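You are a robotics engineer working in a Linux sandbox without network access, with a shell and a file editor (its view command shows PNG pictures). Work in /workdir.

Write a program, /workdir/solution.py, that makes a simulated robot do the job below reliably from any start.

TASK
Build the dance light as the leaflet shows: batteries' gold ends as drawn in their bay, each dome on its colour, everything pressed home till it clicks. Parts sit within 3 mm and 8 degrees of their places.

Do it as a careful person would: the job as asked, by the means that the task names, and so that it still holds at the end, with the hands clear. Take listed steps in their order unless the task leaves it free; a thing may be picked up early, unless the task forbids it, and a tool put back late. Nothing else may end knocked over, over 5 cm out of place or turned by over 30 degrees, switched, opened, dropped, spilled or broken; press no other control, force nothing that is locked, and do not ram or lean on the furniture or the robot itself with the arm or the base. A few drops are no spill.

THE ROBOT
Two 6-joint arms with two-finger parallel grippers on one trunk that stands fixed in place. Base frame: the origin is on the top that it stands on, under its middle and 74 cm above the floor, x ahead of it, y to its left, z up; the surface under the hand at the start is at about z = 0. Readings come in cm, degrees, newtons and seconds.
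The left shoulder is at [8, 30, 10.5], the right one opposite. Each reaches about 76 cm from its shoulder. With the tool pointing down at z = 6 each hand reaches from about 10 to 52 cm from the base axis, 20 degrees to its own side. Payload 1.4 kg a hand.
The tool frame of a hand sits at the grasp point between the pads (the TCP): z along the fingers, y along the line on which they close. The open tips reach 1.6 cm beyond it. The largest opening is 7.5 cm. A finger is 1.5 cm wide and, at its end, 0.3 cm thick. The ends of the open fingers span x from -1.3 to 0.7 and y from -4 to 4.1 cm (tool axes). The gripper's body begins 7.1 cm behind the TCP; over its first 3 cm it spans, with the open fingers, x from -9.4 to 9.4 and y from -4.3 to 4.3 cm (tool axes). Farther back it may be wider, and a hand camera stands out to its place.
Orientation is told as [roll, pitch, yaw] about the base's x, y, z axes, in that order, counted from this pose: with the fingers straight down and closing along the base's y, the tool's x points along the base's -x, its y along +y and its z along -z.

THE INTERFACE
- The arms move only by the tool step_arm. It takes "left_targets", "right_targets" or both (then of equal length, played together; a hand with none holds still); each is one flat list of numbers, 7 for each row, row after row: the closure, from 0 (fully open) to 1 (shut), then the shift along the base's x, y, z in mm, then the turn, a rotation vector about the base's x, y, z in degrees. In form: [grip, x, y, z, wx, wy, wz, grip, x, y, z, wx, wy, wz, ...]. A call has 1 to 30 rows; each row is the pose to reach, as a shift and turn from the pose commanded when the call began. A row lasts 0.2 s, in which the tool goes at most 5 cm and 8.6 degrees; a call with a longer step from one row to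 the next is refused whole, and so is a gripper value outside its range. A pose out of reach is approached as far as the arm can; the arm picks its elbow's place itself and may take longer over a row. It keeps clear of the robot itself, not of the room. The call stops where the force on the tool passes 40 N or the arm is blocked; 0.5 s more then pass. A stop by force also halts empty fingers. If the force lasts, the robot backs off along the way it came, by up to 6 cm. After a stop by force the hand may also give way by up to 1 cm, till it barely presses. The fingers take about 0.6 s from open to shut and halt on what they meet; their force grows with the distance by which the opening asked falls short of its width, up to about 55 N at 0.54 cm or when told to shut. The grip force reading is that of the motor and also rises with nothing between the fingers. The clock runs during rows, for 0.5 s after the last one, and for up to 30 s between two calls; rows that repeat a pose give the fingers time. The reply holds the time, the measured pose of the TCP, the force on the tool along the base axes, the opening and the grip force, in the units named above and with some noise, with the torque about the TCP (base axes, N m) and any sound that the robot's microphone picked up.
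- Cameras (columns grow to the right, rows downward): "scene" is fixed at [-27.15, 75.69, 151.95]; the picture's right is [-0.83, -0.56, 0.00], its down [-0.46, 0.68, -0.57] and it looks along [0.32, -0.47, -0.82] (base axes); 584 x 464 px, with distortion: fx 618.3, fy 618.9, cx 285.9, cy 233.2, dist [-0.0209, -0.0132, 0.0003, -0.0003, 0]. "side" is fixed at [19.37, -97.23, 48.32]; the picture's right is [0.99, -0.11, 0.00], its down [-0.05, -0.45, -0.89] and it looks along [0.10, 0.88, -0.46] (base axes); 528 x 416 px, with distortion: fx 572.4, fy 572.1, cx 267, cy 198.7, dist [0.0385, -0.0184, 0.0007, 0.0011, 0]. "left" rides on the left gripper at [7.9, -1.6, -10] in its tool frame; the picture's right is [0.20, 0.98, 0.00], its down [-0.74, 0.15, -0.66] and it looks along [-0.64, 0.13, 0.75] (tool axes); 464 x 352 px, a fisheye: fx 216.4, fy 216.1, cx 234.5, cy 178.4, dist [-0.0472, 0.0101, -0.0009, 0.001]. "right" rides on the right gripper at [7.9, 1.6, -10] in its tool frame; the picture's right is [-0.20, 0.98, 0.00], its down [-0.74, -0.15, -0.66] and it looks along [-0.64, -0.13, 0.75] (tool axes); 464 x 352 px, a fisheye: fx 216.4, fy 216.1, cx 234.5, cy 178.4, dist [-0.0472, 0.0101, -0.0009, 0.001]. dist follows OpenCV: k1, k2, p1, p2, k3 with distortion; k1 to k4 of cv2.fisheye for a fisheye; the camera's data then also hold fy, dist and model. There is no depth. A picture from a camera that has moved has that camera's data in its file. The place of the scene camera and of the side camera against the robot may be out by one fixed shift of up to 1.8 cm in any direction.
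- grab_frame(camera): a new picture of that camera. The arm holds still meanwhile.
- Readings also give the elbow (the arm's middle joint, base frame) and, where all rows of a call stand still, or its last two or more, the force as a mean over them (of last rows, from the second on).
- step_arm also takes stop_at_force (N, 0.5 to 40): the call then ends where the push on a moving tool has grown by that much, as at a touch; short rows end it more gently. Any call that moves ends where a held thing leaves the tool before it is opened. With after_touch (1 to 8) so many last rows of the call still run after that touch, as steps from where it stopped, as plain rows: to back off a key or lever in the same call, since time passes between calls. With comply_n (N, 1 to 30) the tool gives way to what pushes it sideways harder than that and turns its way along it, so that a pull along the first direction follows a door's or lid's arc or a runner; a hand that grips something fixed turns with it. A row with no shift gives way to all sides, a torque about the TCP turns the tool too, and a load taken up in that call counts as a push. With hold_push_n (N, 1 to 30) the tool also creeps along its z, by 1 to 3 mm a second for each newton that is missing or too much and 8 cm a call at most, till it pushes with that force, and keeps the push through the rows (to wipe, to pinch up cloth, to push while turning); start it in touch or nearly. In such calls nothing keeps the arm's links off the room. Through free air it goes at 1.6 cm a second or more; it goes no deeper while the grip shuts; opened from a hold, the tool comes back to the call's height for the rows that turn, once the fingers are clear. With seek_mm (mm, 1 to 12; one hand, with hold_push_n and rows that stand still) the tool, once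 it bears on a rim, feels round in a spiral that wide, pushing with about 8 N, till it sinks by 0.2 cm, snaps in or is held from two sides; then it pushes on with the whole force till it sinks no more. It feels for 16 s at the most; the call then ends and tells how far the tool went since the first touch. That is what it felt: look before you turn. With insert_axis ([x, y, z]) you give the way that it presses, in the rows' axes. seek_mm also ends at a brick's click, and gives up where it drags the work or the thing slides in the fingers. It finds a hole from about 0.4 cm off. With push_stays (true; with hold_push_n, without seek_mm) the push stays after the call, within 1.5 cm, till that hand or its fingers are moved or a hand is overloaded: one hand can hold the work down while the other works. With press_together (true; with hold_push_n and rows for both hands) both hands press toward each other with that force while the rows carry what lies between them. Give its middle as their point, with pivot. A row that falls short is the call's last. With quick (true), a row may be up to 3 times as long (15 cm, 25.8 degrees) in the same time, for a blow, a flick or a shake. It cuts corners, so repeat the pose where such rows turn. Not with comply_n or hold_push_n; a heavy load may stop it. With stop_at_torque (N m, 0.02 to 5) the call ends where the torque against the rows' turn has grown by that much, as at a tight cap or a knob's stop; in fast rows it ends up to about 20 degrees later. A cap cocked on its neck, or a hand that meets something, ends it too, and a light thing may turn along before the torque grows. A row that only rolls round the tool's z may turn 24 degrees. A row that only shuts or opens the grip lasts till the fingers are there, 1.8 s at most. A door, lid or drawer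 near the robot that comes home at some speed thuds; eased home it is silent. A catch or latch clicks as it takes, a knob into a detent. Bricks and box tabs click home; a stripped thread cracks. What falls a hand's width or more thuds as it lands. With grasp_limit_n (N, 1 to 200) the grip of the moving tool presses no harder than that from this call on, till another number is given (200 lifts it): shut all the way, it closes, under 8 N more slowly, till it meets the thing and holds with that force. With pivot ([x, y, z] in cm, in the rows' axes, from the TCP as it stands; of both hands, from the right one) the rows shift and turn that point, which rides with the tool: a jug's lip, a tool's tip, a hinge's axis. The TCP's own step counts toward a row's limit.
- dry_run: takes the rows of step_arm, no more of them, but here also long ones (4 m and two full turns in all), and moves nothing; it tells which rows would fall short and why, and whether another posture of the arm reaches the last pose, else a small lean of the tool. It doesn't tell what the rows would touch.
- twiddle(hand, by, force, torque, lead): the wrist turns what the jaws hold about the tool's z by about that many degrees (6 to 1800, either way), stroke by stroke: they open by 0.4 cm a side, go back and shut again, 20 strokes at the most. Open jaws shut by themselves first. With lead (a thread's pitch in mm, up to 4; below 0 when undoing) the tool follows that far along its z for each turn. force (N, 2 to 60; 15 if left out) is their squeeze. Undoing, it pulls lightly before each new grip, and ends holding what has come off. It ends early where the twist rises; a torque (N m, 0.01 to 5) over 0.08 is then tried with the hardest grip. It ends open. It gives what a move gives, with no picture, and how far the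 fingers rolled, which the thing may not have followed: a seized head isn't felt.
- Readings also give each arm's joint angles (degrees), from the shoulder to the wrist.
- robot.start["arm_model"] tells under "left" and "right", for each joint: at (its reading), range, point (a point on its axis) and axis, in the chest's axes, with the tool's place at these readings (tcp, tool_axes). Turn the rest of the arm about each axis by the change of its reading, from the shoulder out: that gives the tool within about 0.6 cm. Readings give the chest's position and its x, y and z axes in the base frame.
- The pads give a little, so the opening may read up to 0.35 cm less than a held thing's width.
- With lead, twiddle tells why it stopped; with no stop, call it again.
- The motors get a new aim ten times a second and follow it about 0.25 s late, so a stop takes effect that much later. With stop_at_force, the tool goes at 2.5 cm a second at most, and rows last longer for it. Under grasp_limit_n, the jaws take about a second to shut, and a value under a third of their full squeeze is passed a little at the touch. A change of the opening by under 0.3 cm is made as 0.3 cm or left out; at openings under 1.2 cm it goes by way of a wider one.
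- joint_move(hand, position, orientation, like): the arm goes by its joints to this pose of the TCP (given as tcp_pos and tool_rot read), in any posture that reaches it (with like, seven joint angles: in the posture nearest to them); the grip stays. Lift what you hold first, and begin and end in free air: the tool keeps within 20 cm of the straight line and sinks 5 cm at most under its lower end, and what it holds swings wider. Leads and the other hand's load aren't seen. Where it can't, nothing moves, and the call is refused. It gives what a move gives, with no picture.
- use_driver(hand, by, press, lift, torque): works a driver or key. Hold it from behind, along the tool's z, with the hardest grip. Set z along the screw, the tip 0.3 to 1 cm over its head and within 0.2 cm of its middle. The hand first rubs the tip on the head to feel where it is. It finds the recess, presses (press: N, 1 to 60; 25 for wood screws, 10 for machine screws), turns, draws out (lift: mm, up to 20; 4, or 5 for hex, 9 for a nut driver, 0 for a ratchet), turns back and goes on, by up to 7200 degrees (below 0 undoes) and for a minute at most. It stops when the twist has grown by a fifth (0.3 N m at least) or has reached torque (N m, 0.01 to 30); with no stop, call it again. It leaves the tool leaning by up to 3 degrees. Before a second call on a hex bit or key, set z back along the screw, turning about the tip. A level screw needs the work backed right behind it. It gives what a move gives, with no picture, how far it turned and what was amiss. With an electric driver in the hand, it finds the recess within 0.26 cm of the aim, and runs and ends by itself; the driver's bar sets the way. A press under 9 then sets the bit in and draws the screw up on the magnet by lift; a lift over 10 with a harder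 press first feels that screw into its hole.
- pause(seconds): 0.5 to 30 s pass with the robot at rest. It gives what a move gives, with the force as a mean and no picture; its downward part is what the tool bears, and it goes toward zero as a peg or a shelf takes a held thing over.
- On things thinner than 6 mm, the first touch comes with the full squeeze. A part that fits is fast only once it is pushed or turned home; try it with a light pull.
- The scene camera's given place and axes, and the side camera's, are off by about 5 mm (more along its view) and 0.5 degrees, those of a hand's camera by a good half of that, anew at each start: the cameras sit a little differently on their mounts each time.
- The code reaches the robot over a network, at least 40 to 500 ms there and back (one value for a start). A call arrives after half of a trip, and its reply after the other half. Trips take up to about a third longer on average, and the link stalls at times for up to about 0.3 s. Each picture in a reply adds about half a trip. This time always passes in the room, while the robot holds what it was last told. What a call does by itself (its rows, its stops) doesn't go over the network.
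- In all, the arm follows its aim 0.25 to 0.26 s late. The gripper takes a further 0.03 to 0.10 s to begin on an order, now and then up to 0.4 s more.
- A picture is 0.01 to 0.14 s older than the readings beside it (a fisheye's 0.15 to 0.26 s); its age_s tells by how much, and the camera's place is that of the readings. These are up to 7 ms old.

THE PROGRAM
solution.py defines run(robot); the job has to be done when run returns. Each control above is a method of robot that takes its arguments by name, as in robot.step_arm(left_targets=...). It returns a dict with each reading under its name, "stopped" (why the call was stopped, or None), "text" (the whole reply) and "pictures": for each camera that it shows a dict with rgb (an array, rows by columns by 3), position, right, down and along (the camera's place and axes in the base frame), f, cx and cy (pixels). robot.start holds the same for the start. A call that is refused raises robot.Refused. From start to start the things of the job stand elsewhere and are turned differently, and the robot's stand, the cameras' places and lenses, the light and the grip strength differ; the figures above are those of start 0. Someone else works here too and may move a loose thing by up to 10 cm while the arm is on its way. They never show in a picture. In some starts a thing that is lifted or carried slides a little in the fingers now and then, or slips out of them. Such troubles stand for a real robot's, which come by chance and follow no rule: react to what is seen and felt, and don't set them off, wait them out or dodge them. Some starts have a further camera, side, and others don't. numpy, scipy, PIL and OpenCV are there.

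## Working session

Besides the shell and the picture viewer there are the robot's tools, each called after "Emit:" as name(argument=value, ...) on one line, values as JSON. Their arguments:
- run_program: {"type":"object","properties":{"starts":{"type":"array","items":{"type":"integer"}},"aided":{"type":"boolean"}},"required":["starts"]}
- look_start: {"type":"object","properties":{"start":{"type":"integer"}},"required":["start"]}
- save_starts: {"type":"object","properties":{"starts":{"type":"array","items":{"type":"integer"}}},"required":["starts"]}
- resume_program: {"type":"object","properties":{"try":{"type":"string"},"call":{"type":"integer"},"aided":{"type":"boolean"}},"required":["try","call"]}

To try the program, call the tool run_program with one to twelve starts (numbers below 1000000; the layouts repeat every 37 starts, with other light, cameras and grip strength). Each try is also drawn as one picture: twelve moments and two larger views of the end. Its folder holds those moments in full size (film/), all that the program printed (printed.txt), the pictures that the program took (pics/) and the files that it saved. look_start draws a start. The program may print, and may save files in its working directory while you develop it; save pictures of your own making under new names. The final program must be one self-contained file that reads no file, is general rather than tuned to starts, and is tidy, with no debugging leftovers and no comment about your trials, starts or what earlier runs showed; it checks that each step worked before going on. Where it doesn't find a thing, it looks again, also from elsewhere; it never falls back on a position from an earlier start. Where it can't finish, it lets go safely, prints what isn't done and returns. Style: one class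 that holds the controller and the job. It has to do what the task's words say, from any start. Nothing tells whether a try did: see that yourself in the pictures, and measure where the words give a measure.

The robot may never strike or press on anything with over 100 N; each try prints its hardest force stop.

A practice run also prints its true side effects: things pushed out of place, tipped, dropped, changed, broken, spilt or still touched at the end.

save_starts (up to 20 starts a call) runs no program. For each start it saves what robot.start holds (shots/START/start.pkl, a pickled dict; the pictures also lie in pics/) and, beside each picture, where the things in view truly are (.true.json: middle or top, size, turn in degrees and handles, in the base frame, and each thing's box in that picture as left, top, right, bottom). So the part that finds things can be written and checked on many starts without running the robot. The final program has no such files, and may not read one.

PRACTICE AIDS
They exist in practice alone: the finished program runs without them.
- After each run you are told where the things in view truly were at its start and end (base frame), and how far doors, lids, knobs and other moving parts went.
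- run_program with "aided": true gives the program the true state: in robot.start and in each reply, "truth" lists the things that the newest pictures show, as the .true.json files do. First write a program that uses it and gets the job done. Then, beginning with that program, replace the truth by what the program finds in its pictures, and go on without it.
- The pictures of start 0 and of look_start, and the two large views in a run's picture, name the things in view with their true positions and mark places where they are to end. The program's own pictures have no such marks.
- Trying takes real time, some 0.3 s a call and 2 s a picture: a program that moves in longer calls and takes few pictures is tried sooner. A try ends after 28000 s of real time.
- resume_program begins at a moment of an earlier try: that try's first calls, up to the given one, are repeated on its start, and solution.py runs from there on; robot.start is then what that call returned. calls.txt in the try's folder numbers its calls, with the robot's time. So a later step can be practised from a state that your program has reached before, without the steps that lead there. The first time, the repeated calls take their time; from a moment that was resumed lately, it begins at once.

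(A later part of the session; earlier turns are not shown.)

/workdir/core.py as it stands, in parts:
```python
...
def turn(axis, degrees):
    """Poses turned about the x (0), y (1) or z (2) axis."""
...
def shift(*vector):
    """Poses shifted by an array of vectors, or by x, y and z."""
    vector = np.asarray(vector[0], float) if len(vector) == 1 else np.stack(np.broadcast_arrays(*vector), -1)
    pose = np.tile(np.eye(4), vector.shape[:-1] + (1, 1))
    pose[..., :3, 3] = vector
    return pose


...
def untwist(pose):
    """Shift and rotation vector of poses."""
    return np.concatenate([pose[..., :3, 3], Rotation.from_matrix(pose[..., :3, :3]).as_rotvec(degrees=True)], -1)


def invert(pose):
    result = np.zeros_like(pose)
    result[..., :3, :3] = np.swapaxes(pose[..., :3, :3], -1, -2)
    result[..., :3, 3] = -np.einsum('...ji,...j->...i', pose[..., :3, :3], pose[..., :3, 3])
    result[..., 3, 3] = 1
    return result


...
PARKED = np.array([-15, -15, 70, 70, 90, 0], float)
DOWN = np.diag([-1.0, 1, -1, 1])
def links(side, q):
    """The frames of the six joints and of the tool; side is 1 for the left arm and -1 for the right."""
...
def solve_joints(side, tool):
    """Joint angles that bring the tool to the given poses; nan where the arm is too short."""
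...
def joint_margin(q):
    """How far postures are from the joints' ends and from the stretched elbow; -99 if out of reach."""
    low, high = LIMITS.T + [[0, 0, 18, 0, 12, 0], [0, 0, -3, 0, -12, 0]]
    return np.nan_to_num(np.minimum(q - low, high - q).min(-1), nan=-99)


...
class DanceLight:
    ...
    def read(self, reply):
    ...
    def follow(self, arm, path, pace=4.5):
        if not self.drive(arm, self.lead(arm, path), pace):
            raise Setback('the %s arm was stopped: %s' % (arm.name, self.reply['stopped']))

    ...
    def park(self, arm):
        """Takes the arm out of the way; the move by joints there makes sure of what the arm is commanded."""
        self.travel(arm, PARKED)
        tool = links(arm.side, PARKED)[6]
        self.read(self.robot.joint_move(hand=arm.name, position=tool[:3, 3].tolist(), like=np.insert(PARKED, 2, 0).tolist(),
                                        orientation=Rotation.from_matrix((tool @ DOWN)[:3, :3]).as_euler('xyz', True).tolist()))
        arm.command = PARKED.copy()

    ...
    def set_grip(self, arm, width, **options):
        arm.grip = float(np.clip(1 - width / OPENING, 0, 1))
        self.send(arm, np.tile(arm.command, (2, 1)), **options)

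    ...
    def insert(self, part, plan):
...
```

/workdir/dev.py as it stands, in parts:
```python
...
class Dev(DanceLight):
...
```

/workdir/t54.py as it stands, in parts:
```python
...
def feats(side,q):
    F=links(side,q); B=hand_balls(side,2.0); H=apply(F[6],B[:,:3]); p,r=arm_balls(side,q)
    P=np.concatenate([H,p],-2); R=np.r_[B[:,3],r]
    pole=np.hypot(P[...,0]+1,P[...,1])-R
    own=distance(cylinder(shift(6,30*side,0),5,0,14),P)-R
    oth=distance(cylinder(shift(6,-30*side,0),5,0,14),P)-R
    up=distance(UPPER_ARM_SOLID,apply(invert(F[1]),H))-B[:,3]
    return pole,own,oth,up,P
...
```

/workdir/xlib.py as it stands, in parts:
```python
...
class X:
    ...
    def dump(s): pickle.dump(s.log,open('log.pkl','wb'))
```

```bash
cd /workdir; cat src/d_partvision.py; cat dev.py; cat mk.py build.py
```

```text
# ---------------------------------------------------------------- seeing the parts

TINTS = np.array([[0.58, 1.0, 0.6], [0.58, -1.0, 0.6], [0.58, 0, -1.2]], np.float32)


def looks(view):
    """For each thing that a pixel may show, the pixels that look like it."""
    if not hasattr(view, 'looks'):
        rgb = balanced(view) + 1
        grey = (view.free > 0) & (np.ptp(rgb, axis=2) < 0.15 * rgb.max(2)) & (rgb.max(2) > 60)
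        cast = np.median(rgb[grey], 0) if grey.any() else np.full(3, 100)
        rgb /= cast * np.clip(1, *np.array([0.9, 1.4]) * rgb[view.free > 0].mean() / cast.mean())
        hue, saturation, value = np.moveaxis(cv2.cvtColor(rgb, cv2.COLOR_RGB2HSV), -1, 0)
        around = cv2.morphologyEx(value, cv2.MORPH_OPEN, np.ones((25, 25), np.uint8))
        contrast = np.abs(value - cv2.GaussianBlur(value, (0, 0), 2)) / (value + 0.3)

        def tinted(low, high, least, most):
            return (hue > low) & (hue < high) & (saturation > least) & (saturation < most)
        masks = dict(colour_masks(view, 0.38), mat=tinted(150, 198, 0.16, 0.55), tub=tinted(198, 230, 0.16, 0.55),
                     wood=tinted(15, 55, 0.22, 0.6) & (value > 0.8), gold=tinted(25, 58, 0.45, 1),
                     table=(saturation < 0.1) & (value > 0.5), paper=(saturation < 0.2) & (value > 1.15),
                     grey=saturation < 0.2, white=(saturation < 0.33) & (value > np.clip(1.3 * around, 0.9, 1.15)),
                     pale=np.clip(2.5 * (value - np.maximum(around, 0.75) - 0.15), 0, 1) * (saturation < 0.33),
                     glitter=np.clip(20 * contrast - 0.3, 0, 1) * (saturation < 0.5))
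        view.looks = {name: np.uint8(mask * 255.0) for name, mask in masks.items()}
    return view.looks


def look_at(view, name, pixels):
    """From 0 to 1: how much the pixels have the named look."""
    return sample(looks(view)[name], pixels) * np.float32(1 / 255)


def edge_field(view):
    """For each pixel the doubled direction of its edge, as a vector that grows to length one with the contrast."""
    if not hasattr(view, 'edges'):
        tints = cv2.GaussianBlur(view.rgb.astype(np.float32), (0, 0), 1.0) @ TINTS
        across, down = cv2.Sobel(tints, -1, 1, 0, ksize=1), cv2.Sobel(tints, -1, 0, 1, ksize=1)
        xx, yy, xy = (across * across).sum(2), (down * down).sum(2), (across * down).sum(2)
        view.grain = np.percentile((xx + yy)[view.free > 0], 35)
        field = np.dstack([xx - yy, 2 * xy]) / (xx + yy + 5 * view.grain + 30)[..., None]
        view.edges = np.round(field * 10000).astype(np.int16)
    return view.edges


def edge_match(view, pixels, normals):
    """From -1 to 1: how well the picture's edges run along an outline."""
    field = sample(edge_field(view), pixels) / 10000
    x, y = normals[..., 0], normals[..., 1]
    return field[..., 0] * (x * x - y * y) + field[..., 1] * 2 * x * y


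def outline(view, kind, pose, spacing=0.16):
    """A part's outline in a picture: points in the part's axes, their pixels, and the outward normals there."""
    eye = frame(view.pose[:3, 3], pose[:3, 3] - view.pose[:3, 3])
    to_eye = invert(eye) @ pose
    hulls = []
    for piece in pieces(kind):
        local = apply(to_eye, piece)
        flat = (local[:, :2] / local[:, 2:] * to_eye[2, 3]).astype(np.float32)
        order = cv2.convexHull(flat, returnPoints=False)[:, 0]
        order = np.r_[order, order[0]]
        hulls.append((piece[order], flat[order]))
    points, tangents, counts, lens = [], [], [], apply(invert(pose), view.pose[:3, 3])
    for index, (corners, flat) in enumerate(hulls):
        run = np.r_[0, np.cumsum(norm(np.diff(flat, axis=0)) + 1e-6)]
        marks = np.linspace(0, run[-1], int(np.clip(run[-1] / spacing, 8, 70 if kind == 'ball' else 110)), endpoint=False) + 0.03
        side = np.minimum(np.searchsorted(run, marks) - 1, len(run) - 2)
        share = ((marks - run[side]) / np.diff(run)[side])[:, None]
        spots, keep = flat[side] + share * np.diff(flat, axis=0)[side], np.ones(len(marks), bool)
        for other, (_, rim) in enumerate(hulls[:3] if kind == 'ball' else hulls):
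            if kind == 'ball' and index > 2:  # the flat ends of its stub and its socket show against the ball too
                keep &= lens[2] / corners[0, 2] > 1.8
            elif other != index and kind != 'cover':
                along = unit(np.diff(rim, axis=0))
                away = spots[:, None] - rim[:-1]
                keep &= (away[..., 0] * along[:, 1] - away[..., 1] * along[:, 0]).max(1) > 0.06
        step = np.diff(corners, axis=0)[side]
        counts.append(len(marks))
        points.append((corners[side] + share * step)[keep])
        tangents.append(unit(step)[keep])
    bright = (np.arange(sum(map(len, points))) < len(points[0])) & (kind == 'bulb')
    points, tangents = np.vstack(points), np.vstack(tangents)
    if kind == 'bulb' and lens[2] < 0:  # its underside is dark metal, so the white ends at the near rim
        mirror = np.eye(3) - 2 * np.outer(*[unit(lens * [1, 1, 0])] * 2)
        under = bright & (points[:, 2] < 1e-6)
        points[under], tangents[under] = points[under] @ mirror, tangents[under] @ mirror
    pixels = project(view, apply(pose, points))
    normals = unit(project(view, apply(pose, points + 0.01 * tangents)) - pixels)[:, ::-1] * [1, -1]
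    seen = is_free(view, pixels)
    bright &= view.plain and eye[2, 2] < -0.5
    return Record(points=points[seen], pixels=pixels[seen], normals=normals[seen], bright=bright[seen],
                  share=seen.mean(), length=counts[0] * seen.mean())


def matches(views, kind, pose, shifts):
    """How well a part explains the edges in the pictures, at each of some small shifts from a pose."""
    total, weight = np.zeros(len(shifts)), 0.05
    for view in views:
        rim = outline(view, kind, pose)
        if len(rim.points):
            middle = middle_of(kind, pose)
            pixels = rim.pixels + (project(view, middle + shifts) - project(view, middle))[:, None]
            fit = edge_match(view, pixels, rim.normals)
            if rim.bright.any():
                inner, outer = (sample(view.rgb, pixels + k * rim.normals)[..., 0] + 15.0 for k in (-1.3, 1.3))
                fit = np.where(rim.bright, np.minimum(fit, np.tanh(4 * np.log(inner / outer))), fit)
            total += rim.share * (fit - 0.3).sum(1) / rim.length
            weight += rim.share
    return 0.3 * weight / (weight + 0.1) + total / weight


def match(views, kind, pose):
    return matches(views, kind, pose, np.zeros((1, 3)))[0]


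def scan(views, part, poses, reach, step, normal=Z, caution=0.04):
    """The poses, each shifted across the normal by up to reach to where it fits best; the best first."""
    steps = step * np.arange(-(reach // step), reach // step + 1)
    shifts = apply(frame(np.zeros(3), normal), np.stack(combinations(steps, steps, [0]), 1))
    found = []
    for pose in poses:
        fit = matches(views, part.kind, pose, shifts) - caution * norm(shifts) / reach
        pose = shift(shifts[fit.argmax()]) @ pose
        found.append((fit.max() + looks_right(views, part, pose), pose))
    return [pose for _, pose in sorted(found, key=lambda item: -item[0])]


def colour_steps(view, rim, reach):
    """Where across an outline the colour changes most, and by how much against the picture's grain."""
    steps = np.arange(-reach - 1, reach + 1.01, 0.25)
    line = rim.pixels[:, None] + steps[:, None] * rim.normals[:, None]
    sideways = rim.normals[:, None, ::-1] * [1, -1]
    profile = sum(sample(view.rgb, line + k * sideways).astype(np.float32) for k in (-1, 0, 1)) @ TINTS / 3
    change = gaussian_filter1d(profile, 3, axis=1, order=1, mode='nearest')
    change = 8 * norm(change) * ~(rim.bright[:, None] & (change[..., 0] > 0))
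    edge_field(view)
    change /= np.sqrt(view.grain + 6)
    favour = np.log(change + 0.1) - 0.35 * (steps / reach) ** 2
    peaks = (change[:, 4:-4] >= change[:, 3:-5]) & (change[:, 4:-4] >= change[:, 5:-3])
    peak = np.where(peaks, favour[:, 4:-4], -9).argmax(1) + 4
    before, top, after = (change[np.arange(len(peak)), peak + k] for k in (-1, 0, 1))
    offsets = steps[peak] + 0.25 * np.clip((before - after) / (2 * (before - 2 * top + after) - 1e-9), -1, 1)
    return offsets, top * peaks.any(1)


def refine(views, kind, pose, axes, spread, reaches=(0.3, 0.15, 0.1)):
    """Fits a part's outline to the pictures. It may shift and turn along the given axes by about the given spread."""
    change, rest = np.zeros(6), invert(axes) @ pose
    for search in reaches:
        pose = axes @ twist(change) @ rest
        nudged = np.array([axes @ twist(change + 1e-3 * e) @ rest for e in np.eye(6)])
        normal, right = np.diag(1 / np.square(spread)), -change / np.square(spread)
        for view in views:
            rim = outline(view, kind, pose)
            if len(rim.points) < 6:
                continue
            reach = max(1.5, round(2 * search * view.focal[0] / norm(pose[:3, 3] - view.pose[:3, 3])) / 2)
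            offsets, strength = colour_steps(view, rim, reach)
            slope = 1e3 * ((project(view, apply(nudged, rim.points)) - rim.pixels) * rim.normals).sum(-1).T
            slope = np.c_[slope, np.ones(len(slope))]
            weight = np.clip(strength / 3 - 0.6, 0, 1) / np.where((kind == 'ball') & (norm(rim.points) < 4), 1.1, 0.6) ** 2
            leeway = np.r_[0.07, 0.07, 0.07, 0.3, 0.3, 0.3, 0.3]
            step = np.zeros(7)
            for _ in range(3):
                trust = weight / (1 + ((offsets - slope @ step) / (0.3 * reach)) ** 2)
                mine, pull = slope.T @ (slope * trust[:, None]), slope.T @ (trust * offsets)
                step = np.linalg.solve(mine + np.diag(1 / np.r_[0.3, 0.3, 0.3, 10, 10, 10, 0.3] ** 2), pull)
            soften = np.linalg.inv(np.eye(7) + mine * leeway ** 2)
            normal, right = normal + (soften @ mine)[:6, :6], right + (soften @ pull)[:6]
        change = change + np.linalg.solve(normal, right)
    return axes @ twist(change) @ rest


def swatch(views, pose, radius, height):
    """The mean colour of a band round a part."""
    total, weight = np.full(3, 1e-3), 1e-5
    for view in views:
        eye = apply(invert(pose), view.pose[:3, 3])
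        angle = np.radians(heading(eye) + np.array([-30, 0, 30]))
        pixels = project(view, apply(pose, np.c_[radius * np.cos(angle), radius * np.sin(angle), np.full(3, height)]))
        shares = is_free(view, pixels) * (1.01 - unit(eye)[2] ** 2)
        total, weight = total + shares @ sample(view.rgb, pixels), weight + shares.sum()
    return total / weight


def warmth(colour):
    return ((colour[0] + colour[1]) / 2 - colour[2]) / (colour.max() + 10)


def hole_below(views, pose):
    """Above zero if the lower end of the knob shows a dark hole and the upper end none."""
    total = 0
    for view in views:
        facing = unit(view.pose[:3, 3] - pose[:3, 3]) @ pose[:3, 2]
        face = np.vstack([circle(radius, 1.8 * (facing > 0), 8) for radius in (0.15, 0.7)])
        pixels = project(view, apply(pose, face))
        if is_free(view, pixels).all():
            middle, rim = sample(view.rgb, pixels).reshape(2, -1).mean(1) + 10
            total -= facing * (0.88 - middle / rim)
    return total


def looks_right(views, part, pose):
    """A mark, about zero if all is well, for how the part's colours and its two ends suit the pose."""
    wrong, count = 0, 1e-3
    for view in views:
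        across = KINDS[part.kind].width * unit(np.cross(pose[:3, 2], view.pose[:3, 3] - pose[:3, 3]))
        for look, height in KINDS[part.kind].coat:
            pixels = project(view, apply(pose, height * Z) + np.outer([-0.25, 0, 0.25], across))
            free = is_free(view, pixels)
            wrong, count = wrong + free @ (1 - look_at(view, look or part.colour, pixels)), count + free.sum()
    mark = -0.6 * wrong / count
    if part.kind == 'bulb':
        mark += 0.15 * np.tanh(12 * (warmth(swatch(views, pose, 0.6, 1.5)) - warmth(swatch(views, pose, 0.7, 0.5))))
    if part.kind == 'knob':
        mark += 0.15 * np.tanh(5 * hole_below(views, pose) - 10 * max(abs(warmth(swatch(views, pose, 1.0, 0.9))) - 0.06, 0))
    return mark


def merit_of(views, part, pose):
    return match(views, part.kind, pose) + looks_right(views, part, pose)


def locate(views, part, place, levels, reach, step, tips=(0,)):
    """Finds how a part rests on one of the levels near a place.

    Gives the pose, how well it fits, and by how much that is better than with the part turned quite otherwise.
    """
    kind, rivals = part.kind, []
    poses = (shift(*place[:2], levels)[:, None] @ resting_poses(kind, step, tips)).reshape(-1, 4, 4)
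    for pose in scan(views, part, poses, reach, max(0.12, reach / 12)):
        if len(rivals) < 4 and all(angle_between(pose[:3, 2], other[:3, 2]) + 60 * abs(pose[2, 3] - other[2, 3]) > 40
                                   for other in rivals):
            rivals.append(pose)
    poses = [refine(views, kind, pose, shift(middle_of(kind, pose)), [0.2, 0.2, 0.1, 0.5, 0.5, 10], (0.2, 0.15, 0.1))
             for pose in rivals]
    merits = np.array([merit_of(views, part, pose) for pose in poses])
    pose = poses[merits.argmax()]
    others = angle_between(np.array(poses)[:, :3, 2], pose[:3, 2]) > 50
    return pose, merits.max(), merits.max() - merits[others].max(initial=0)


def locate_closely(views, part, levels):
    """As locate, near where the part is thought to be; it may also lean on something."""
    kind, place = part.kind, middle_of(part.kind, part.pose)
    pose, fit, lead = locate(views, part, place, levels, 1.2, 15)
    if fit < 0.7 and kind in ('bulb', 'dome', 'battery', 'ball'):
        tips = np.arange(-90, 31, 15) if kind == 'ball' else (-24, 24)
        pose, fit, lead = max((pose, fit, lead), locate(views, part, place, levels, 1.2, 20, tips),
                              key=lambda found: found[1] - 0.06 * (found[0] is not pose))
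    leaning = refine(views, kind, pose, shift(middle_of(kind, pose)), [0.3, 0.3, 0.3, 12, 12, 12], (0.3, 0.2, 0.15, 0.1))
    gain = merit_of(views, part, leaning) - fit
    return (leaning, fit + gain, lead) if gain > 0.06 else (pose, fit, lead)
"""development harness: logs all calls, prints notes"""
import sys, pickle, time, traceback
sys.path.insert(0,'/workdir')
import core
from core import *
np.set_printoptions(precision=2,suppress=True,linewidth=200)
class Spy:
    def __init__(s,r):
        s._r=r; s.start=r.start; s.Refused=r.Refused; s.n=0; s.truth=r.start.get('truth'); s.f=open('calls.pkl','wb')
    def __getattr__(s,name):
        def call(**k):
            o=getattr(s._r,name)(**k); s.n+=1
            if o.get('truth'): s.truth=o['truth']
            pickle.dump((s.n,name,k,{a:b for a,b in o.items() if a!='pictures'}),s.f); s.f.flush()
            return o
        return call
class Dev(DanceLight):
    def __init__(s,robot):
        core.print=s.say
        s.vf=open('views.pkl','wb'); s.nv=0; s.tag=''; s.t0=time.time()
        super().__init__(Spy(robot))
    def note(s,*w):
        if not hasattr(s,'lf'): s.lf=open('log.txt','w')
        if w[0]=='kit':
            if abs(w[2][:3]).max()<.25 and s.robot.n>45: return
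            w=(w[0],w[1],w[2],w[4])
        if w[0]=='stock': w=('stock',' '.join(f'{c or k}:{f}@{p[0]:.0f},{p[1]:.0f}' for k,c,f,p in w[1]))
        print(f"[{s.robot.n} {s.reply['time']:.0f}s]",*[(round(float(x),2) if isinstance(x,(float,np.floating)) else x) for x in w],flush=True,file=s.lf)
    def say(s,t):
        s.note(t); s.said=getattr(s,'said',0)+1
        if s.said<5 or not t.startswith('Setback'): print(f'[{s.robot.n}]',t[:110])
    def look(s,arm):
        v=super().look(arm); v.n=s.nv; s.nv+=1
        pickle.dump(dict(vars(v),arm=arm.name,q=arm.q,seat=arm.seat,width=arm.width,tag=s.tag,call=s.robot.n,state=s.state.copy(),truth=s.robot.truth,
            held=arm.held and dict(vars(arm.held))),s.vf); s.vf.flush()
        return v
    only=None; resume=None
    def prepare(s):
        if s.resume:
            run,n=s.resume; import glob
            vars(s).update(pickle.load(open(glob.glob(f'/workdir/runs/{run}*')[0]+f'/snap{n}.pkl','rb'))); s.read(s.robot.start)
            for a in s.arms: vars(a).setdefault('greys',np.ones((1,3)))
        else: super().prepare()
        if s.only: s.stages=[st for st in s.stages if st[0].kind in s.only]
    def do_one(s,steps):
        pickle.dump({k:v for k,v in vars(s).items() if k not in('robot','lf','vf','reply','t0','nv')}|{'arms':[Record(**{**vars(a),'lens':Record(**{k:v for k,v in vars(a.lens).items() if k not in('looks','edges')})}) for a in s.arms]},open(f'snap{s.robot.n}.pkl','wb'))
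        super().do_one(steps)
    def show(s,arm,*w):
        o=s.reply; T=s.tool(arm)
        s.note(*w,arm.name[0],'p',T[:3,3],'F',arm.force,'T',np.array(o[arm.name+'_torque']),'w',arm.width,o[arm.name+'_grip_force'],'cmd-q',arm.command-arm.motors,o['stopped'] or '')
    def save_state(s):
        pickle.dump((s.state,s.covariance,[(a.seat,a.slack,a.command,a.play,a.grip) for a in s.arms],s.robot.n),open('state.pkl','wb'))
    def load_state(s,run):
        s.state,s.covariance,A,n=pickle.load(open(f'/workdir/runs/{run}/state.pkl','rb'))
        for a,x in zip(s.arms,A): a.seat,a.slack,a.command,a.play,a.grip=x; a.q=a.motors-a.slack
def stream(path):
    out=[]
    with open(path,'rb') as f:
        while True:
            try: out.append(pickle.load(f))
            except (EOFError,pickle.UnpicklingError): return out
def views(run):
    import glob
    return [Record(**{'plain':True,'cast':np.ones(3,np.float32),**d}) for d in stream(sorted(glob.glob(f"/workdir/runs/{run}*"))[0]+'/views.pkl')]
def calls(run):
    import glob
    return stream(sorted(glob.glob(f"/workdir/runs/{run}*"))[0]+'/calls.pkl')
def startup(d,gauge=True):
    for a in d.arms: d.follow(a,[PARKED])
    d.state[34:]=30,3,0
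    if gauge:
        b=[t for t in d.robot.truth if 'base' in t['name']][0]
        K=shift(*b['centre'][:2],0)@turn(2,b['yaw']); d.state[34:]=*apply(K,HUB)[:2],b['yaw']; d.covariance[34:,34:]=np.diag([.03,.03,.3])**2
    d.room=[box(shift(63,5,15),(15,60,15)),box(shift(30,3,4),(25,55,5))]
    for a in d.arms:
        Q=d.viewpoints(a,[30,3,4],30); d.travel(a,Q[np.abs(Q-a.q).max(1).argmin()])
        d.sight_kit(a,d.look(a)); d.calibrate(a); d.travel(a,PARKED)
def room0(d,dx=0,dy=0):
    d.ground=lambda p: np.where((abs(p[...,0]-35.75-dx)<14.75)&((abs(p[...,1]-19.5-dy)<10.5)|(abs(p[...,1]+33.5-dy)<10.5)),.8,0.)
    d.room=[box(shift(35.75+dx,19.5+dy,.4),(14.75,10.5,.4)),box(shift(35.75+dx,-33.5+dy,.4),(14.75,10.5,.4)),
            box(shift(53+dx,-3+dy,0)@turn(1,25)@shift(3,0,15),(3.5,21,16)),box(shift(48+dx,52+dy,5.5),(17,14,6)),box(shift(80+dx,0,20),(4,80,30))]
def closeup(d,a,P,reach,slant,n=1,tag='',gap=1.5):
    """n views at about that slant, spread in azimuth"""
    Q=np.vstack([d.viewpoints(a,P,reach,slant+8,4000,gap) for k in range(3)])
    C=(d.tool(a,Q)@a.seat)[:,:3,3]-P; s=angle_between(C,Z); k=s>slant-8; Q=Q[k]; C=C[k]
    if not len(Q): d.note('no view',tag); return
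    ch=[np.abs(Q-a.q).max(1).argmin()]
    while len(ch)<n: ch.append(angle_between(C[:,None],C[ch]).min(1).argmax())
    for i in ch:
        d.tag=tag; d.travel(a,Q[i]); d.look(a)
def face(v,P,half=2.5,k=50,up=Z):
    """perspective view centred on P, plane through P square to the ray, k px/cm"""
    P=np.asarray(P,float); r=unit(P-v.pose[:3,3]); u=unit(up-r*(up@r)); x=np.cross(r,u)
    hx,hy=(half,half) if np.isscalar(half) else half
    a,b=np.meshgrid(np.arange(-hx,hx,1/k),np.arange(hy,-hy,-1/k))
    return cv2.remap(v.rgb,project(v,P+a[...,None]*x+b[...,None]*u).astype(np.float32),None,cv2.INTER_CUBIC)
def plane(v,T,hx,hy,k=50):
    """picture on the x-y plane of pose T"""
    a,b=np.meshgrid(np.arange(-hx,hx,1/k),np.arange(hy,-hy,-1/k))
    return cv2.remap(v.rgb,project(v,T[:3,3]+a[...,None]*T[:3,0]+b[...,None]*T[:3,1]).astype(np.float32),None,cv2.INTER_CUBIC)
def ticks(im,k=50,g=1.0):
    im=(255*(im/255.)**g).astype(np.uint8); h,w=im.shape[:2]
    for i in range(-20,21):
        for j in range(-20,21):
            x,y=w//2+int(i*k),h//2+int(j*k)
            if 0<=x<w and 0<=y<h: cv2.circle(im,(x,y),2 if i==j==0 else 1,(255,0,255),-1)
    return im
def truth_parts(d,T=None):
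    """parts from the truth (start 0 has the three unlisted ones added)"""
    T=T or json.load(open('/workdir/shots/0/pics/000_scene.true.json'))['things']; P=[]
    for t in T:
        n=t['name']; c=np.array(t['centre'],float); y=t['yaw']
        if 'base' in n: continue
        kind='cover' if 'cover' in n else 'battery' if 'battery' in n else 'bulb' if 'bulb' in n else 'dome' if 'dome' in n else 'knob' if 'wheel' in n else n
        if kind=='battery': pose=frame(c,turn(2,y)[:3,1])
        elif kind=='cover': pose=shift(c-[0,0,.9])@turn(2,y)
        else: pose=frame(c,Z if t['tilt']<45 else turn(2,y)[:3,0])@shift(0,0,{'bulb':-.9,'dome':-1.7,'knob':-.9}[kind])
        P.append(Record(kind=kind,colour=n.split()[0] if kind=='dome' else None,pose=pose,built=False,seat=None,grasp=None))
    for kind,c in (('knob',(35.75,-44.1,.8)),('spindle',(38.1,-34.12,2.0)),('ball',(44.57,-29.1,5.3))):
        P.append(Record(kind=kind,colour=None,pose=shift(c),built=False,seat=None,grasp=None))
    return P
def overlay(v,parts,k=3):
    im=cv2.resize(v.rgb,None,fx=k,fy=k,interpolation=cv2.INTER_CUBIC)
    for kind,pose in parts:
        for u in project(v,apply(pose,skin(kind,24))): cv2.circle(im,tuple(int(x) for x in np.round((u+.5)*k-.5)),1,(255,0,255),-1)
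    return im
import json
"""solution.py = core + dev harness, self-contained. usage: mk.py [only kinds comma] """
import sys,re
exec(open('/workdir/build.py').read())
core=open('/workdir/core.py').read(); dev=open('/workdir/dev.py').read()
dev=dev[dev.index('np.set_printoptions'):dev.index('def stream')].replace('core.print=s.say',"globals()['print']=s.say")
dev=re.sub(r'(?<![\w.\'])print\(','builtins.print(',dev)
extra=sys.argv[1] if len(sys.argv)>1 else 'pass'
open('/workdir/solution.py','w').write(core[:core.index('def run(robot)')]+'import builtins,pickle,time\n'+dev+f'def run(robot):\n    d=Dev(robot); {extra}\n    d.build()\n')
import glob
open('/workdir/core.py','w').write('\n\n'.join(open(f).read().rstrip('\n')+'\n' for f in sorted(glob.glob('/workdir/src/*.py'))).replace('\n\n\n    # ----','\n\n    # ----'))
```

```bash
cd /workdir; cat t54.py; cp solution.py fallback_031.py; grep -l dry_run runs/*/calls.txt | head; cat src/c_kitvision.py | head -120
```

```text
from dev import *
import glob,re
def feats(side,q):
    F=links(side,q); B=hand_balls(side,2.0); H=apply(F[6],B[:,:3]); p,r=arm_balls(side,q)
    P=np.concatenate([H,p],-2); R=np.r_[B[:,3],r]
    pole=np.hypot(P[...,0]+1,P[...,1])-R
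    own=distance(cylinder(shift(6,30*side,0),5,0,14),P)-R
    oth=distance(cylinder(shift(6,-30*side,0),5,0,14),P)-R
    up=distance(UPPER_ARM_SOLID,apply(invert(F[1]),H))-B[:,3]
    return pole,own,oth,up,P
if __name__=='__main__':
  OK=[];BAD=[]
  for r in sorted(glob.glob('runs/031*')+glob.glob('runs/027*')):
    last=0
    for n,name,k,o in stream(r+'/calls.pkl'):
        if name!='step_arm': continue
        h='left' if 'left_targets' in k else 'right'; side=1 if h=='left' else -1
        q=np.delete(o[h+'_joint angles'],2); m=re.search(r'row (\d+): the arm would meet.*short by ([\d.]+) cm and ([\d.]+)',o['text'])
        if m:
            pole,own,oth,up,P=feats(side,q); BAD.append((side,q))
            if n>last+25: print(r[5:],n,h[0],q.round(),'row',m.group(1),'/',len(k[h+'_targets'])//7,m.group(2),'pole %.1f'%pole.min(),P[pole.argmin()].round(1),pole.argmin()-len(pole),'own %.1f oth %.1f up %.1f'%(own.min(),oth.min(),up.min()),'F',o[h+'_ft_force'][2])
            last=n
        else: OK.append((side,q))
  for side in(1,-1):
    Q=np.array([q for s,q in OK if s==side]); pole,own,oth,up,P=feats(side,Q)
    print(side,'ok min',np.sort(pole.min(1))[[0,10,30,100,300]],np.sort(own.min(1))[[0,10,100]],np.sort(up.min(1))[[0,10,100]])
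  pickle.dump((OK,BAD),open('self.pkl','wb'))
# ---------------------------------------------------------------- seeing the base

def camera_pose(picture):
    pose = shift(picture['position'])
    u, _, v = np.linalg.svd(np.c_[picture['right'], picture['down'], picture['along']])
    pose[:3, :3] = u @ v
    return pose


def make_view(picture):
    """A picture with its lens told as a polynomial in the ray's angle; `free` marks the pixels that show the room."""
    dist, rgb = picture['dist'], np.ascontiguousarray(picture['rgb'])
    free = np.zeros(rgb.shape[:2], np.uint8)
    free[3:-3, 3:-3] = 1
    if picture['model'] == 'fisheye':
        lens = np.r_[dist[::-1], 1]
        rows, columns = np.indices(free.shape)
        free[np.hypot(columns - free.shape[1] / 2, rows - free.shape[0] / 2) > 0.475 * free.shape[1]] = 0
    else:
        angle = np.linspace(0.01, 0.6, 40)
        flat = np.tan(angle)
        lens = np.polyfit(angle ** 2, flat * np.polyval([dist[4], dist[1], dist[0], 1], flat ** 2) / angle, 3)
    return Record(rgb=rgb, field=free, free=free, lens=lens, pose=camera_pose(picture), plain=True,
                  focal=np.array([picture['f'], picture['fy']]), centre=np.array([picture['cx'], picture['cy']]))


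def blank_out(view, points, grow=3):
    """Marks the outline of the points as hidden."""
    hull = cv2.convexHull(np.round(project(view, points)).astype(np.int32))
    cv2.fillConvexPoly(view.free, hull, 0)
    cv2.polylines(view.free, [hull], True, 0, 2 * grow + 1)


def mask_hand(view, width, grow=3):
    """The picture with the pixels marked that the gripper may hide."""
    masked = Record(**{**vars(view), 'free': view.field.copy()})
    for sign in (1, -1):
        blank_out(masked, apply(view.tool, finger_points(width, sign)), grow)
    blank_out(masked, apply(view.tool, np.stack(combinations((-10, 1), (-4.6, 0, 4.6), (-7, -10)), 1)))
    return masked


def is_free(view, pixels):
    return sample(view.free, pixels) > 0


def table_greys(view):
    """The tints that the camera gives to the grey table in front of the robot."""
    pixels = project(view, np.stack(combinations(np.arange(10, 45, 3), np.arange(-30, 31, 3), [0]), 1))
    colours = sample(view.rgb, pixels)[is_free(view, pixels)] + 1.0
    tints = colours / colours.mean(1, keepdims=True)
    return tints[(np.abs(tints - 1) < [0.18, 0.06, 0.18]).all(1) & (colours.mean(1) > 55)]


def balanced(view):
    """The picture without its grain and the camera's colour cast."""
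    return cv2.GaussianBlur(view.rgb, (0, 0), 0.8).astype(np.float32) / view.cast


def colour_masks(view, least=0.5):
    """The pixels that have each of the six colours."""
    hsv = cv2.cvtColor(balanced(view) / 255, cv2.COLOR_RGB2HSV)
    hue, saturation, value = np.moveaxis(hsv, -1, 0)
    return {colour: ((hue - low) % 360 < (high - low) % 360) & (value > 0.2) & (view.free > 0)
            & (saturation > {'orange': 0.6, 'yellow': 0.5}.get(colour, least)) for colour, (low, high) in HUES.items()}


def blobs(view, mask, height):
    """Patches of a mask, each with its place on a level plane and the area that it turns to the camera."""
    found = []
    for contour in cv2.findContours(mask.astype(np.uint8), cv2.RETR_EXTERNAL, cv2.CHAIN_APPROX_NONE)[0]:
        hull = cv2.convexHull(contour)
        moments = cv2.moments(hull)
        if moments['m00'] > 6:
            pixel = np.array([moments['m10'], moments['m01']]) / moments['m00']
            place = on_level(view, pixel, height)
            scale = view.focal[0] / norm(place - view.pose[:3, 3])
            found.append(Record(pixel=pixel, place=place, area=moments['m00'] / scale ** 2, hull=hull[:, 0]))
    return found


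def find_kit(view, domed):
    """The rough pose of the base from the ring of colours, and the pixels of the discs that were matched."""
    spots = [[blob for blob in blobs(view, mask, TOP + 1.4 * (colour in domed)) if 2 < blob.area < 22]
             for colour, mask in colour_masks(view).items()]
    best = (3.0, None, None)
    for i, j in zip(*np.triu_indices(6, 1)):
        for a in spots[i]:
            for b in spots[j]:
                span, ideal = b.place - a.place, SOCKETS[j] - SOCKETS[i]
                scale = norm(span) / norm(ideal)
                if not 0.75 < scale < 1.3:
                    continue
                spin = turn(2, heading(span) - heading(ideal))
                places = a.place + scale * apply(spin, SOCKETS - SOCKETS[i])
                matches, score = {}, 0
                for k, candidates in enumerate(spots):
                    misses = [norm((blob.place - places[k])[:2]) for blob in candidates]
                    if misses and min(misses) < 1.5:
                        matches[k] = candidates[int(np.argmin(misses))].pixel
                        score += 1 - 0.3 * min(misses)
                if score > best[0]:
                    best = (score, shift(*places.mean(0)[:2], 0) @ spin @ shift(-HUB[0], 0, 0), matches)
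    return best[1:]


def find_edges(image, pixels, normals, reach):
    """Where along each normal the image falls most steeply, and how steeply."""
    steps = np.arange(-reach - 1, reach + 1.01, 0.25)
    profile = sample(image, pixels[:, None] + steps[:, None] * normals[:, None])
    fall = -4 * gaussian_filter1d(profile, 3, axis=1, order=1, mode='nearest')
    peak = fall[:, 4:-4].argmax(1) + 4
    before, top, after = (fall[np.arange(len(peak)), peak + k] for k in (-1, 0, 1))
    return steps[peak] + 0.25 * np.clip((before - after) / (2 * (before - 2 * top + after) - 1e-9), -1, 1), top


def about_hub(six):
    return shift(HUB) @ twist(six) @ shift(-HUB)
```

```bash
cd /workdir; cat > solution.py <<'EOF'
import sys; sys.path.insert(0,'/workdir')
from dev import *
from t54 import feats
def run(robot):
    d=Dev(robot); rg=np.random.default_rng(1)
    for a in d.arms: d.follow(a,[PARKED])
    for a in d.arms: d.park(a)
    out=[]; t0=time.time()
    for it in range(8):
        a=d.arms[it%2]
        while True:
            N=3000
            p=np.c_[rg.uniform(5,40,N),rg.uniform(-45,45,N),rg.uniform(1,14,N)]
            T=shift(p)@turn(2,rg.uniform(-180,180,N))@turn(1,rg.uniform(0,100,N))@DOWN@turn(2,rg.uniform(-180,180,N))
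            q=solve_joints(a.side,T); q=q[joint_margin(q)>2]
            pole,own,oth,up,P=feats(a.side,q)
            m=np.min([pole.min(1)-6,own.min(1)-2,oth.min(1)-2,up.min(1)],0)
            k=np.flatnonzero((m<1)&(m>-3))
            if len(k): q=q[k[0]]; break
        path=np.linspace(PARKED,q,31)
        poses=links(a.side,path)[6]
        rows=np.c_[np.zeros(30),10*(poses[1:,:3,3]-poses[0,:3,3]),untwist(poses[1:]@invert(poses[0]))[:,3:]]
        t=time.time()
        r=robot.dry_run(**{a.name+'_targets':rows.ravel().tolist()})
        print(a.name,q.round(),time.time()-t,list(r.keys()) if it==0 else '',r['text'][:900])
EOF
```

```text
(no output)
```

Emit:
run_program(starts=[0])

```text
start 0: the program ran to its end; ended at 11 s after 14 calls; force stops 0; side effects: none; picture: runs/032_start0/film.png
truly, at the start (base frame, cm): dance light base middle [34.9, -7.5, 2.6], turned -81.0 degrees; battery middle [25.5, 18.2, 2.1], turned -90.0 degrees; battery middle [25.5, 12.6, 2.1], turned -90.0 degrees; battery cover middle [28.0, 26.0, 1.7], turned -90.0 degrees; led bulb middle [43.5, 31.8, 0.7], turned 43.0 degrees; led bulb middle [33.0, 6.8, 0.7], turned 37.0 degrees; led bulb middle [43.1, 24.3, 1.5], turned -114.0 degrees; led bulb middle [46.8, 12.7, 1.5], turned 122.0 degrees; led bulb middle [51.3, 30.4, 0.7], turned 56.0 degrees; led bulb middle [32.0, 14.0, 1.5], turned 119.0 degrees; red dome middle [45.2, -50.8, 1.4], turned -161.0 degrees; orange dome middle [15.4, -27.4, 1.4], turned -179.0 degrees; yellow dome middle [29.5, -41.7, 2.2], turned 66.0 degrees; green dome middle [17.0, -32.8, 1.4], turned 65.0 degrees; blue dome middle [30.5, -27.8, 2.5], turned -90.0 degrees; purple dome middle [24.0, -24.6, 2.2], turned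 -129.0 degrees
truly, at the end (base frame, cm): dance light base middle [34.9, -7.5, 2.6], turned -81.0 degrees; battery middle [25.5, 18.2, 2.1], turned -90.0 degrees; battery middle [25.5, 12.6, 2.1], turned -90.0 degrees; battery cover middle [28.0, 26.0, 1.7], turned -90.0 degrees; led bulb middle [43.5, 31.8, 0.7], turned 43.0 degrees; led bulb middle [33.0, 6.8, 0.7], turned 37.0 degrees; led bulb middle [43.1, 24.3, 1.5], turned -114.0 degrees; led bulb middle [46.8, 12.7, 1.5], turned 122.0 degrees; led bulb middle [51.3, 30.4, 0.7], turned 56.0 degrees; led bulb middle [32.0, 14.0, 1.5], turned 119.0 degrees; red dome middle [45.2, -50.8, 1.4], turned -161.0 degrees; orange dome middle [15.4, -27.4, 1.4], turned -179.0 degrees; yellow dome middle [29.5, -41.7, 2.2], turned 66.0 degrees; green dome middle [17.0, -32.8, 1.4], turned 65.0 degrees; blue dome middle [30.5, -27.8, 2.5], turned -90.0 degrees; purple dome middle [24.0, -24.6, 2.2], turned -129.0 degrees
left [ 87.  30.  92.  48. 147. 103.] 0.40897250175476074 ['stopped', 'text', 'left hand would fall short', 'pictures'] left hand would fall short: row 30 (row 30: the arm would meet the robot's body; short by 0.7 cm and 1.0 degrees; no clear posture reaches the last pose from here; it does with the tool turned by [-8.0, -6.0, -12.0] degrees about the base axes)
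right [-55.   8. 140.  74. 106.  43.] 0.46814489364624023  right hand would fall short: row 26, 27, 28, 29, 30 (row 26: the arm would meet the robot's body; short by 1.7 cm and 4.0 degrees; no clear posture reaches the last pose from here)
left [ 71.  58.  39.  45.  33. -47.] 0.5556190013885498  left hand would fall short: row 30 (row 30: the arm would meet the other arm; short by 1.7 cm and 2.0 degrees; no clear posture reaches the last pose from here)
right [ 91. -13. 116.  83.  93.  11.] 0.3694601058959961  every row is in reach
left [ 84.  20. 128.  39. 135. -83.] 0.5770068168640137  left hand would fall short: row 30 (row 30: joint 6 at its end (1 is at the shoulder); short by 0.8 cm and 149.0 degrees; another posture of the arm reaches the last pose)
right [ 46.   5. 136.  73.  96.  20.] 0.4336223602294922  right hand would fall short: row 30 (row 30: the arm would meet the robot's body; short by 1.5 cm and 4.0 degrees; no clear posture reaches the last pose from here)
left [-88.  50. 136.  81.  66.  15.] 0.517991304397583  left hand would fall short: row 25, 26, 27, 28, 29, 30 (row 25: the arm would meet the robot's body; short by 0.7 cm and 4.0 degrees; no clear posture reaches the last pose from here)
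right [-37. -58. 150.  60.  96.  76.] 0.5289723873138428  right hand would fall short: row 30 (row 30: the arm would meet the robot's body; short by 0.9 cm and 2.0 degrees; no clear posture reaches the last pose from here; it does with the tool turned by [7.0, 13.0, -3.0] degrees about the base axes)
```

```bash
cd /workdir; cat > solution.py <<'EOF'
import sys,re; sys.path.insert(0,'/workdir')
from dev import *
from t54 import feats
def run(robot):
    d=Dev(robot); rg=np.random.default_rng(int(time.time()))
    for a in d.arms: d.follow(a,[PARKED])
    for a in d.arms: d.park(a)
    out=[]; t0=time.time()
    for a in d.arms: d.set_grip(a,3.0)
    it=0
    while time.time()-t0<480:
        a=d.arms[it%2]; it+=1; which=(it//2)%4
        while True:
            N=1000
            p=np.c_[rg.uniform(5,38,N),rg.uniform(-45,45,N),rg.uniform(1,16,N)]
            T=shift(p)@turn(2,rg.uniform(-180,180,N))@turn(1,rg.uniform(0,100,N))@DOWN@turn(2,rg.uniform(-180,180,N))
            T=T[abs(T[:,2,1])<.6]
            q=solve_joints(a.side,T); q=q[joint_margin(q)>2]
            pole,own,oth,up,P=feats(a.side,q)
            M=np.array([pole.min(1)-7,own.min(1)-3,oth.min(1)-3,up.min(1)-2]); m=M.min(0)
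            k=np.flatnonzero((m<0)&(m>-4)&(M.argmin(0)==which)&(P[...,2].min(1)>0))
            if len(k): q=q[k[0]]; break
            if rg.random()<.1: which=0
        sh=np.r_[0,np.linspace(.1,.6,6),np.linspace(.6,1,25)[1:]]
        path=PARKED+sh[:,None]*(q-PARKED)
        poses=links(a.side,path)[6]
        rows=np.c_[np.full(30,a.grip),10*(poses[1:,:3,3]-poses[0,:3,3]),untwist(poses[1:]@invert(poses[0]))[:,3:]]
        try: r=robot.dry_run(**{a.name+'_targets':rows.ravel().tolist()})
        except robot.Refused as e: continue
        out.append((a.side,path[1:],r['text']))
    pickle.dump(out,open('dry.pkl','wb')); print(len(out))
EOF
cat > t60.py <<'EOF'
# profile of planning / survey offline
import cProfile,pstats,sys
from dev import *
print(open('t57.py').read())
print(open('t44.py').read())
EOF
python3 t60.py; nproc; python3 -c "import cv2;print(cv2.getNumThreads(),cv2.__version__);import numpy;print(numpy.__version__);numpy.show_config()" | head -40
```

```text
"""surveys offline"""
from dev import *
from t50 import lines,nums
import glob,sys,vz
from t41 import mosaic
_V={}
def allviews(run):
    if run not in _V: _V.clear(); _V[run]=views(run+'/../'+run) if False else [Record(**d) for d in stream(f'/workdir/runs/{run}/views.pkl')]
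    return _V[run]
def snapat(run,n,after=False):
    path='/workdir/runs/'+run; S=sorted(int(f.split('snap')[1][:-4]) for f in glob.glob(path+'/snap*.pkl'))
    m=([s for s in S if s>=n] or S[-1:])[0] if after else ([s for s in S if s<=n] or S[:1])[-1]
    d=DanceLight.__new__(DanceLight); vars(d).update(pickle.load(open(f'{path}/snap{m}.pkl','rb'))); return d
def surveys(run): return [n for n,w,l in lines('/workdir/runs/'+run) if w=='stock']
def survey(run,n):
    L=lines('/workdir/runs/'+run); V=allviews(run); d=snapat(run,n)
    if n==surveys(run)[0]: W=[v for v in V if v.call<=n][16:]
    else:
        a=max(m for m,w,l in L if m<n and w!='kit'); W=[v for v in V if a<v.call<=n and not v.held]
    kit=kit_pose(W[-1].state[34:]); W=[Record(**{**vars(v),'free':v.free.copy()}) for v in W]
    for v in W: blank_out(v, apply(kit, KIT_SIZE * np.stack(combinations((-1, 0, 1), (-1, 0, 1), (0, 1)), 1)), 1)
    return W,d,kit
def cell(p): return int((p[1]+72)/CELL),int(p[0]/CELL)
if __name__=='__main__':
    ims=[]
    for a in sys.argv[1:]:
        r,k=a.split(':'); run='031_start'+r; n=surveys(run)[int(k)]; W,d,kit=survey(run,n); DEBUG.clear()
        t=time.time(); F=find_parts(W,d.room,room_round([box(kit,KIT_SIZE)],1)>0); print(a,n,len(W),round(time.time()-t,1))
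        for e in DEBUG:
            if e[0][0] in('ball','battery') : print('  ',e[0],e[2],e[3],e[4],e[5],e[6])
        im=mosaic(W,1.5); im[~d.room.open]=im[~d.room.open]*[1,.7,.7]; im=vz.up(im,2)
        for p in F: cv2.circle(im,tuple(2*x for x in cell(middle_of(p.kind,p.pose))),int(4*KINDS[p.kind].width)+8,(255,0,255),1)
        ims.append(vz.lab(vz.fl(im[:560,130:1100]),a))
    vz.save('a',vz.grid(ims,2))

from dev import *
from t40 import snap
import sys,time
def load(run,n):
    d=DanceLight.__new__(DanceLight); vars(d).update(snap(run,n)); return d
if __name__=='__main__':
  for run,n,seat,pos in (('027_start7',212,(.2,-4.5),(29.35,21.34)),('027_start34',325,(5.4,4.5),(49.9,34.7)),('027_start2',331,(8,0),(33.6,21.6)),('027_start10',565,(5.4,4.5),(49.25,18.1))):
    d=load(run,n); part=min(d.parts,key=lambda p:norm(p.pose[:2,3]-pos)); part.seat=shift(*seat,4.65)
    t=time.time(); homes=d.ends(part,d.kit@part.seat,d.arms,True); g=grips('bulb')[0]
    lean=np.round(np.degrees(np.arctan2(g.holds[:,0,2],-g.holds[:,2,2])))
    print(run,'spots',len(d.free_spots(part)))
    for k,(T,s) in homes.items(): print(' ',k[0],' '.join(f'{l:.0f}:{(s+g.merit)[lean==l].max():.1f}' for l in np.unique(lean) if np.isfinite((s+g.merit)[lean==l].max()) and l%10==0))
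    R=d.rests(part,homes); print('  rests',len(R),[(round(w,1),p[:3,3].round()) for w,p in R[:3]],round(time.time()-t,1))
    p=d.plan(part,d.arms); print('  plan',p.arm.name,p.score,p.rest is None)

2
2 4.12.0
2.3.5
{
  "Compilers": {
    "c": {
      "name": "gcc",
      "linker": "ld.bfd",
      "version": "14.2.1",
      "commands": "cc"
    },
    "cython": {
      "name": "cython",
      "linker": "cython",
      "version": "3.2.1",
      "commands": "cython"
    },
    "c++": {
      "name": "gcc",
      "linker": "ld.bfd",
      "version": "14.2.1",
      "commands": "c++"
    }
  },
  "Machine Information": {
    "host": {
      "cpu": "x86_64",
      "family": "x86_64",
      "endian": "little",
      "system": "linux"
    },
    "build": {
      "cpu": "x86_64",
      "family": "x86_64",
      "endian": "little",
      "system": "linux"
    }
  },
  "Build Dependencies": {
    "blas": {
      "name": "scipy-openblas",
numpy/__config__.py:155: UserWarning: Install `pyyaml` for better output
  warnings.warn("Install `pyyaml` for better output", stacklevel=1)
```

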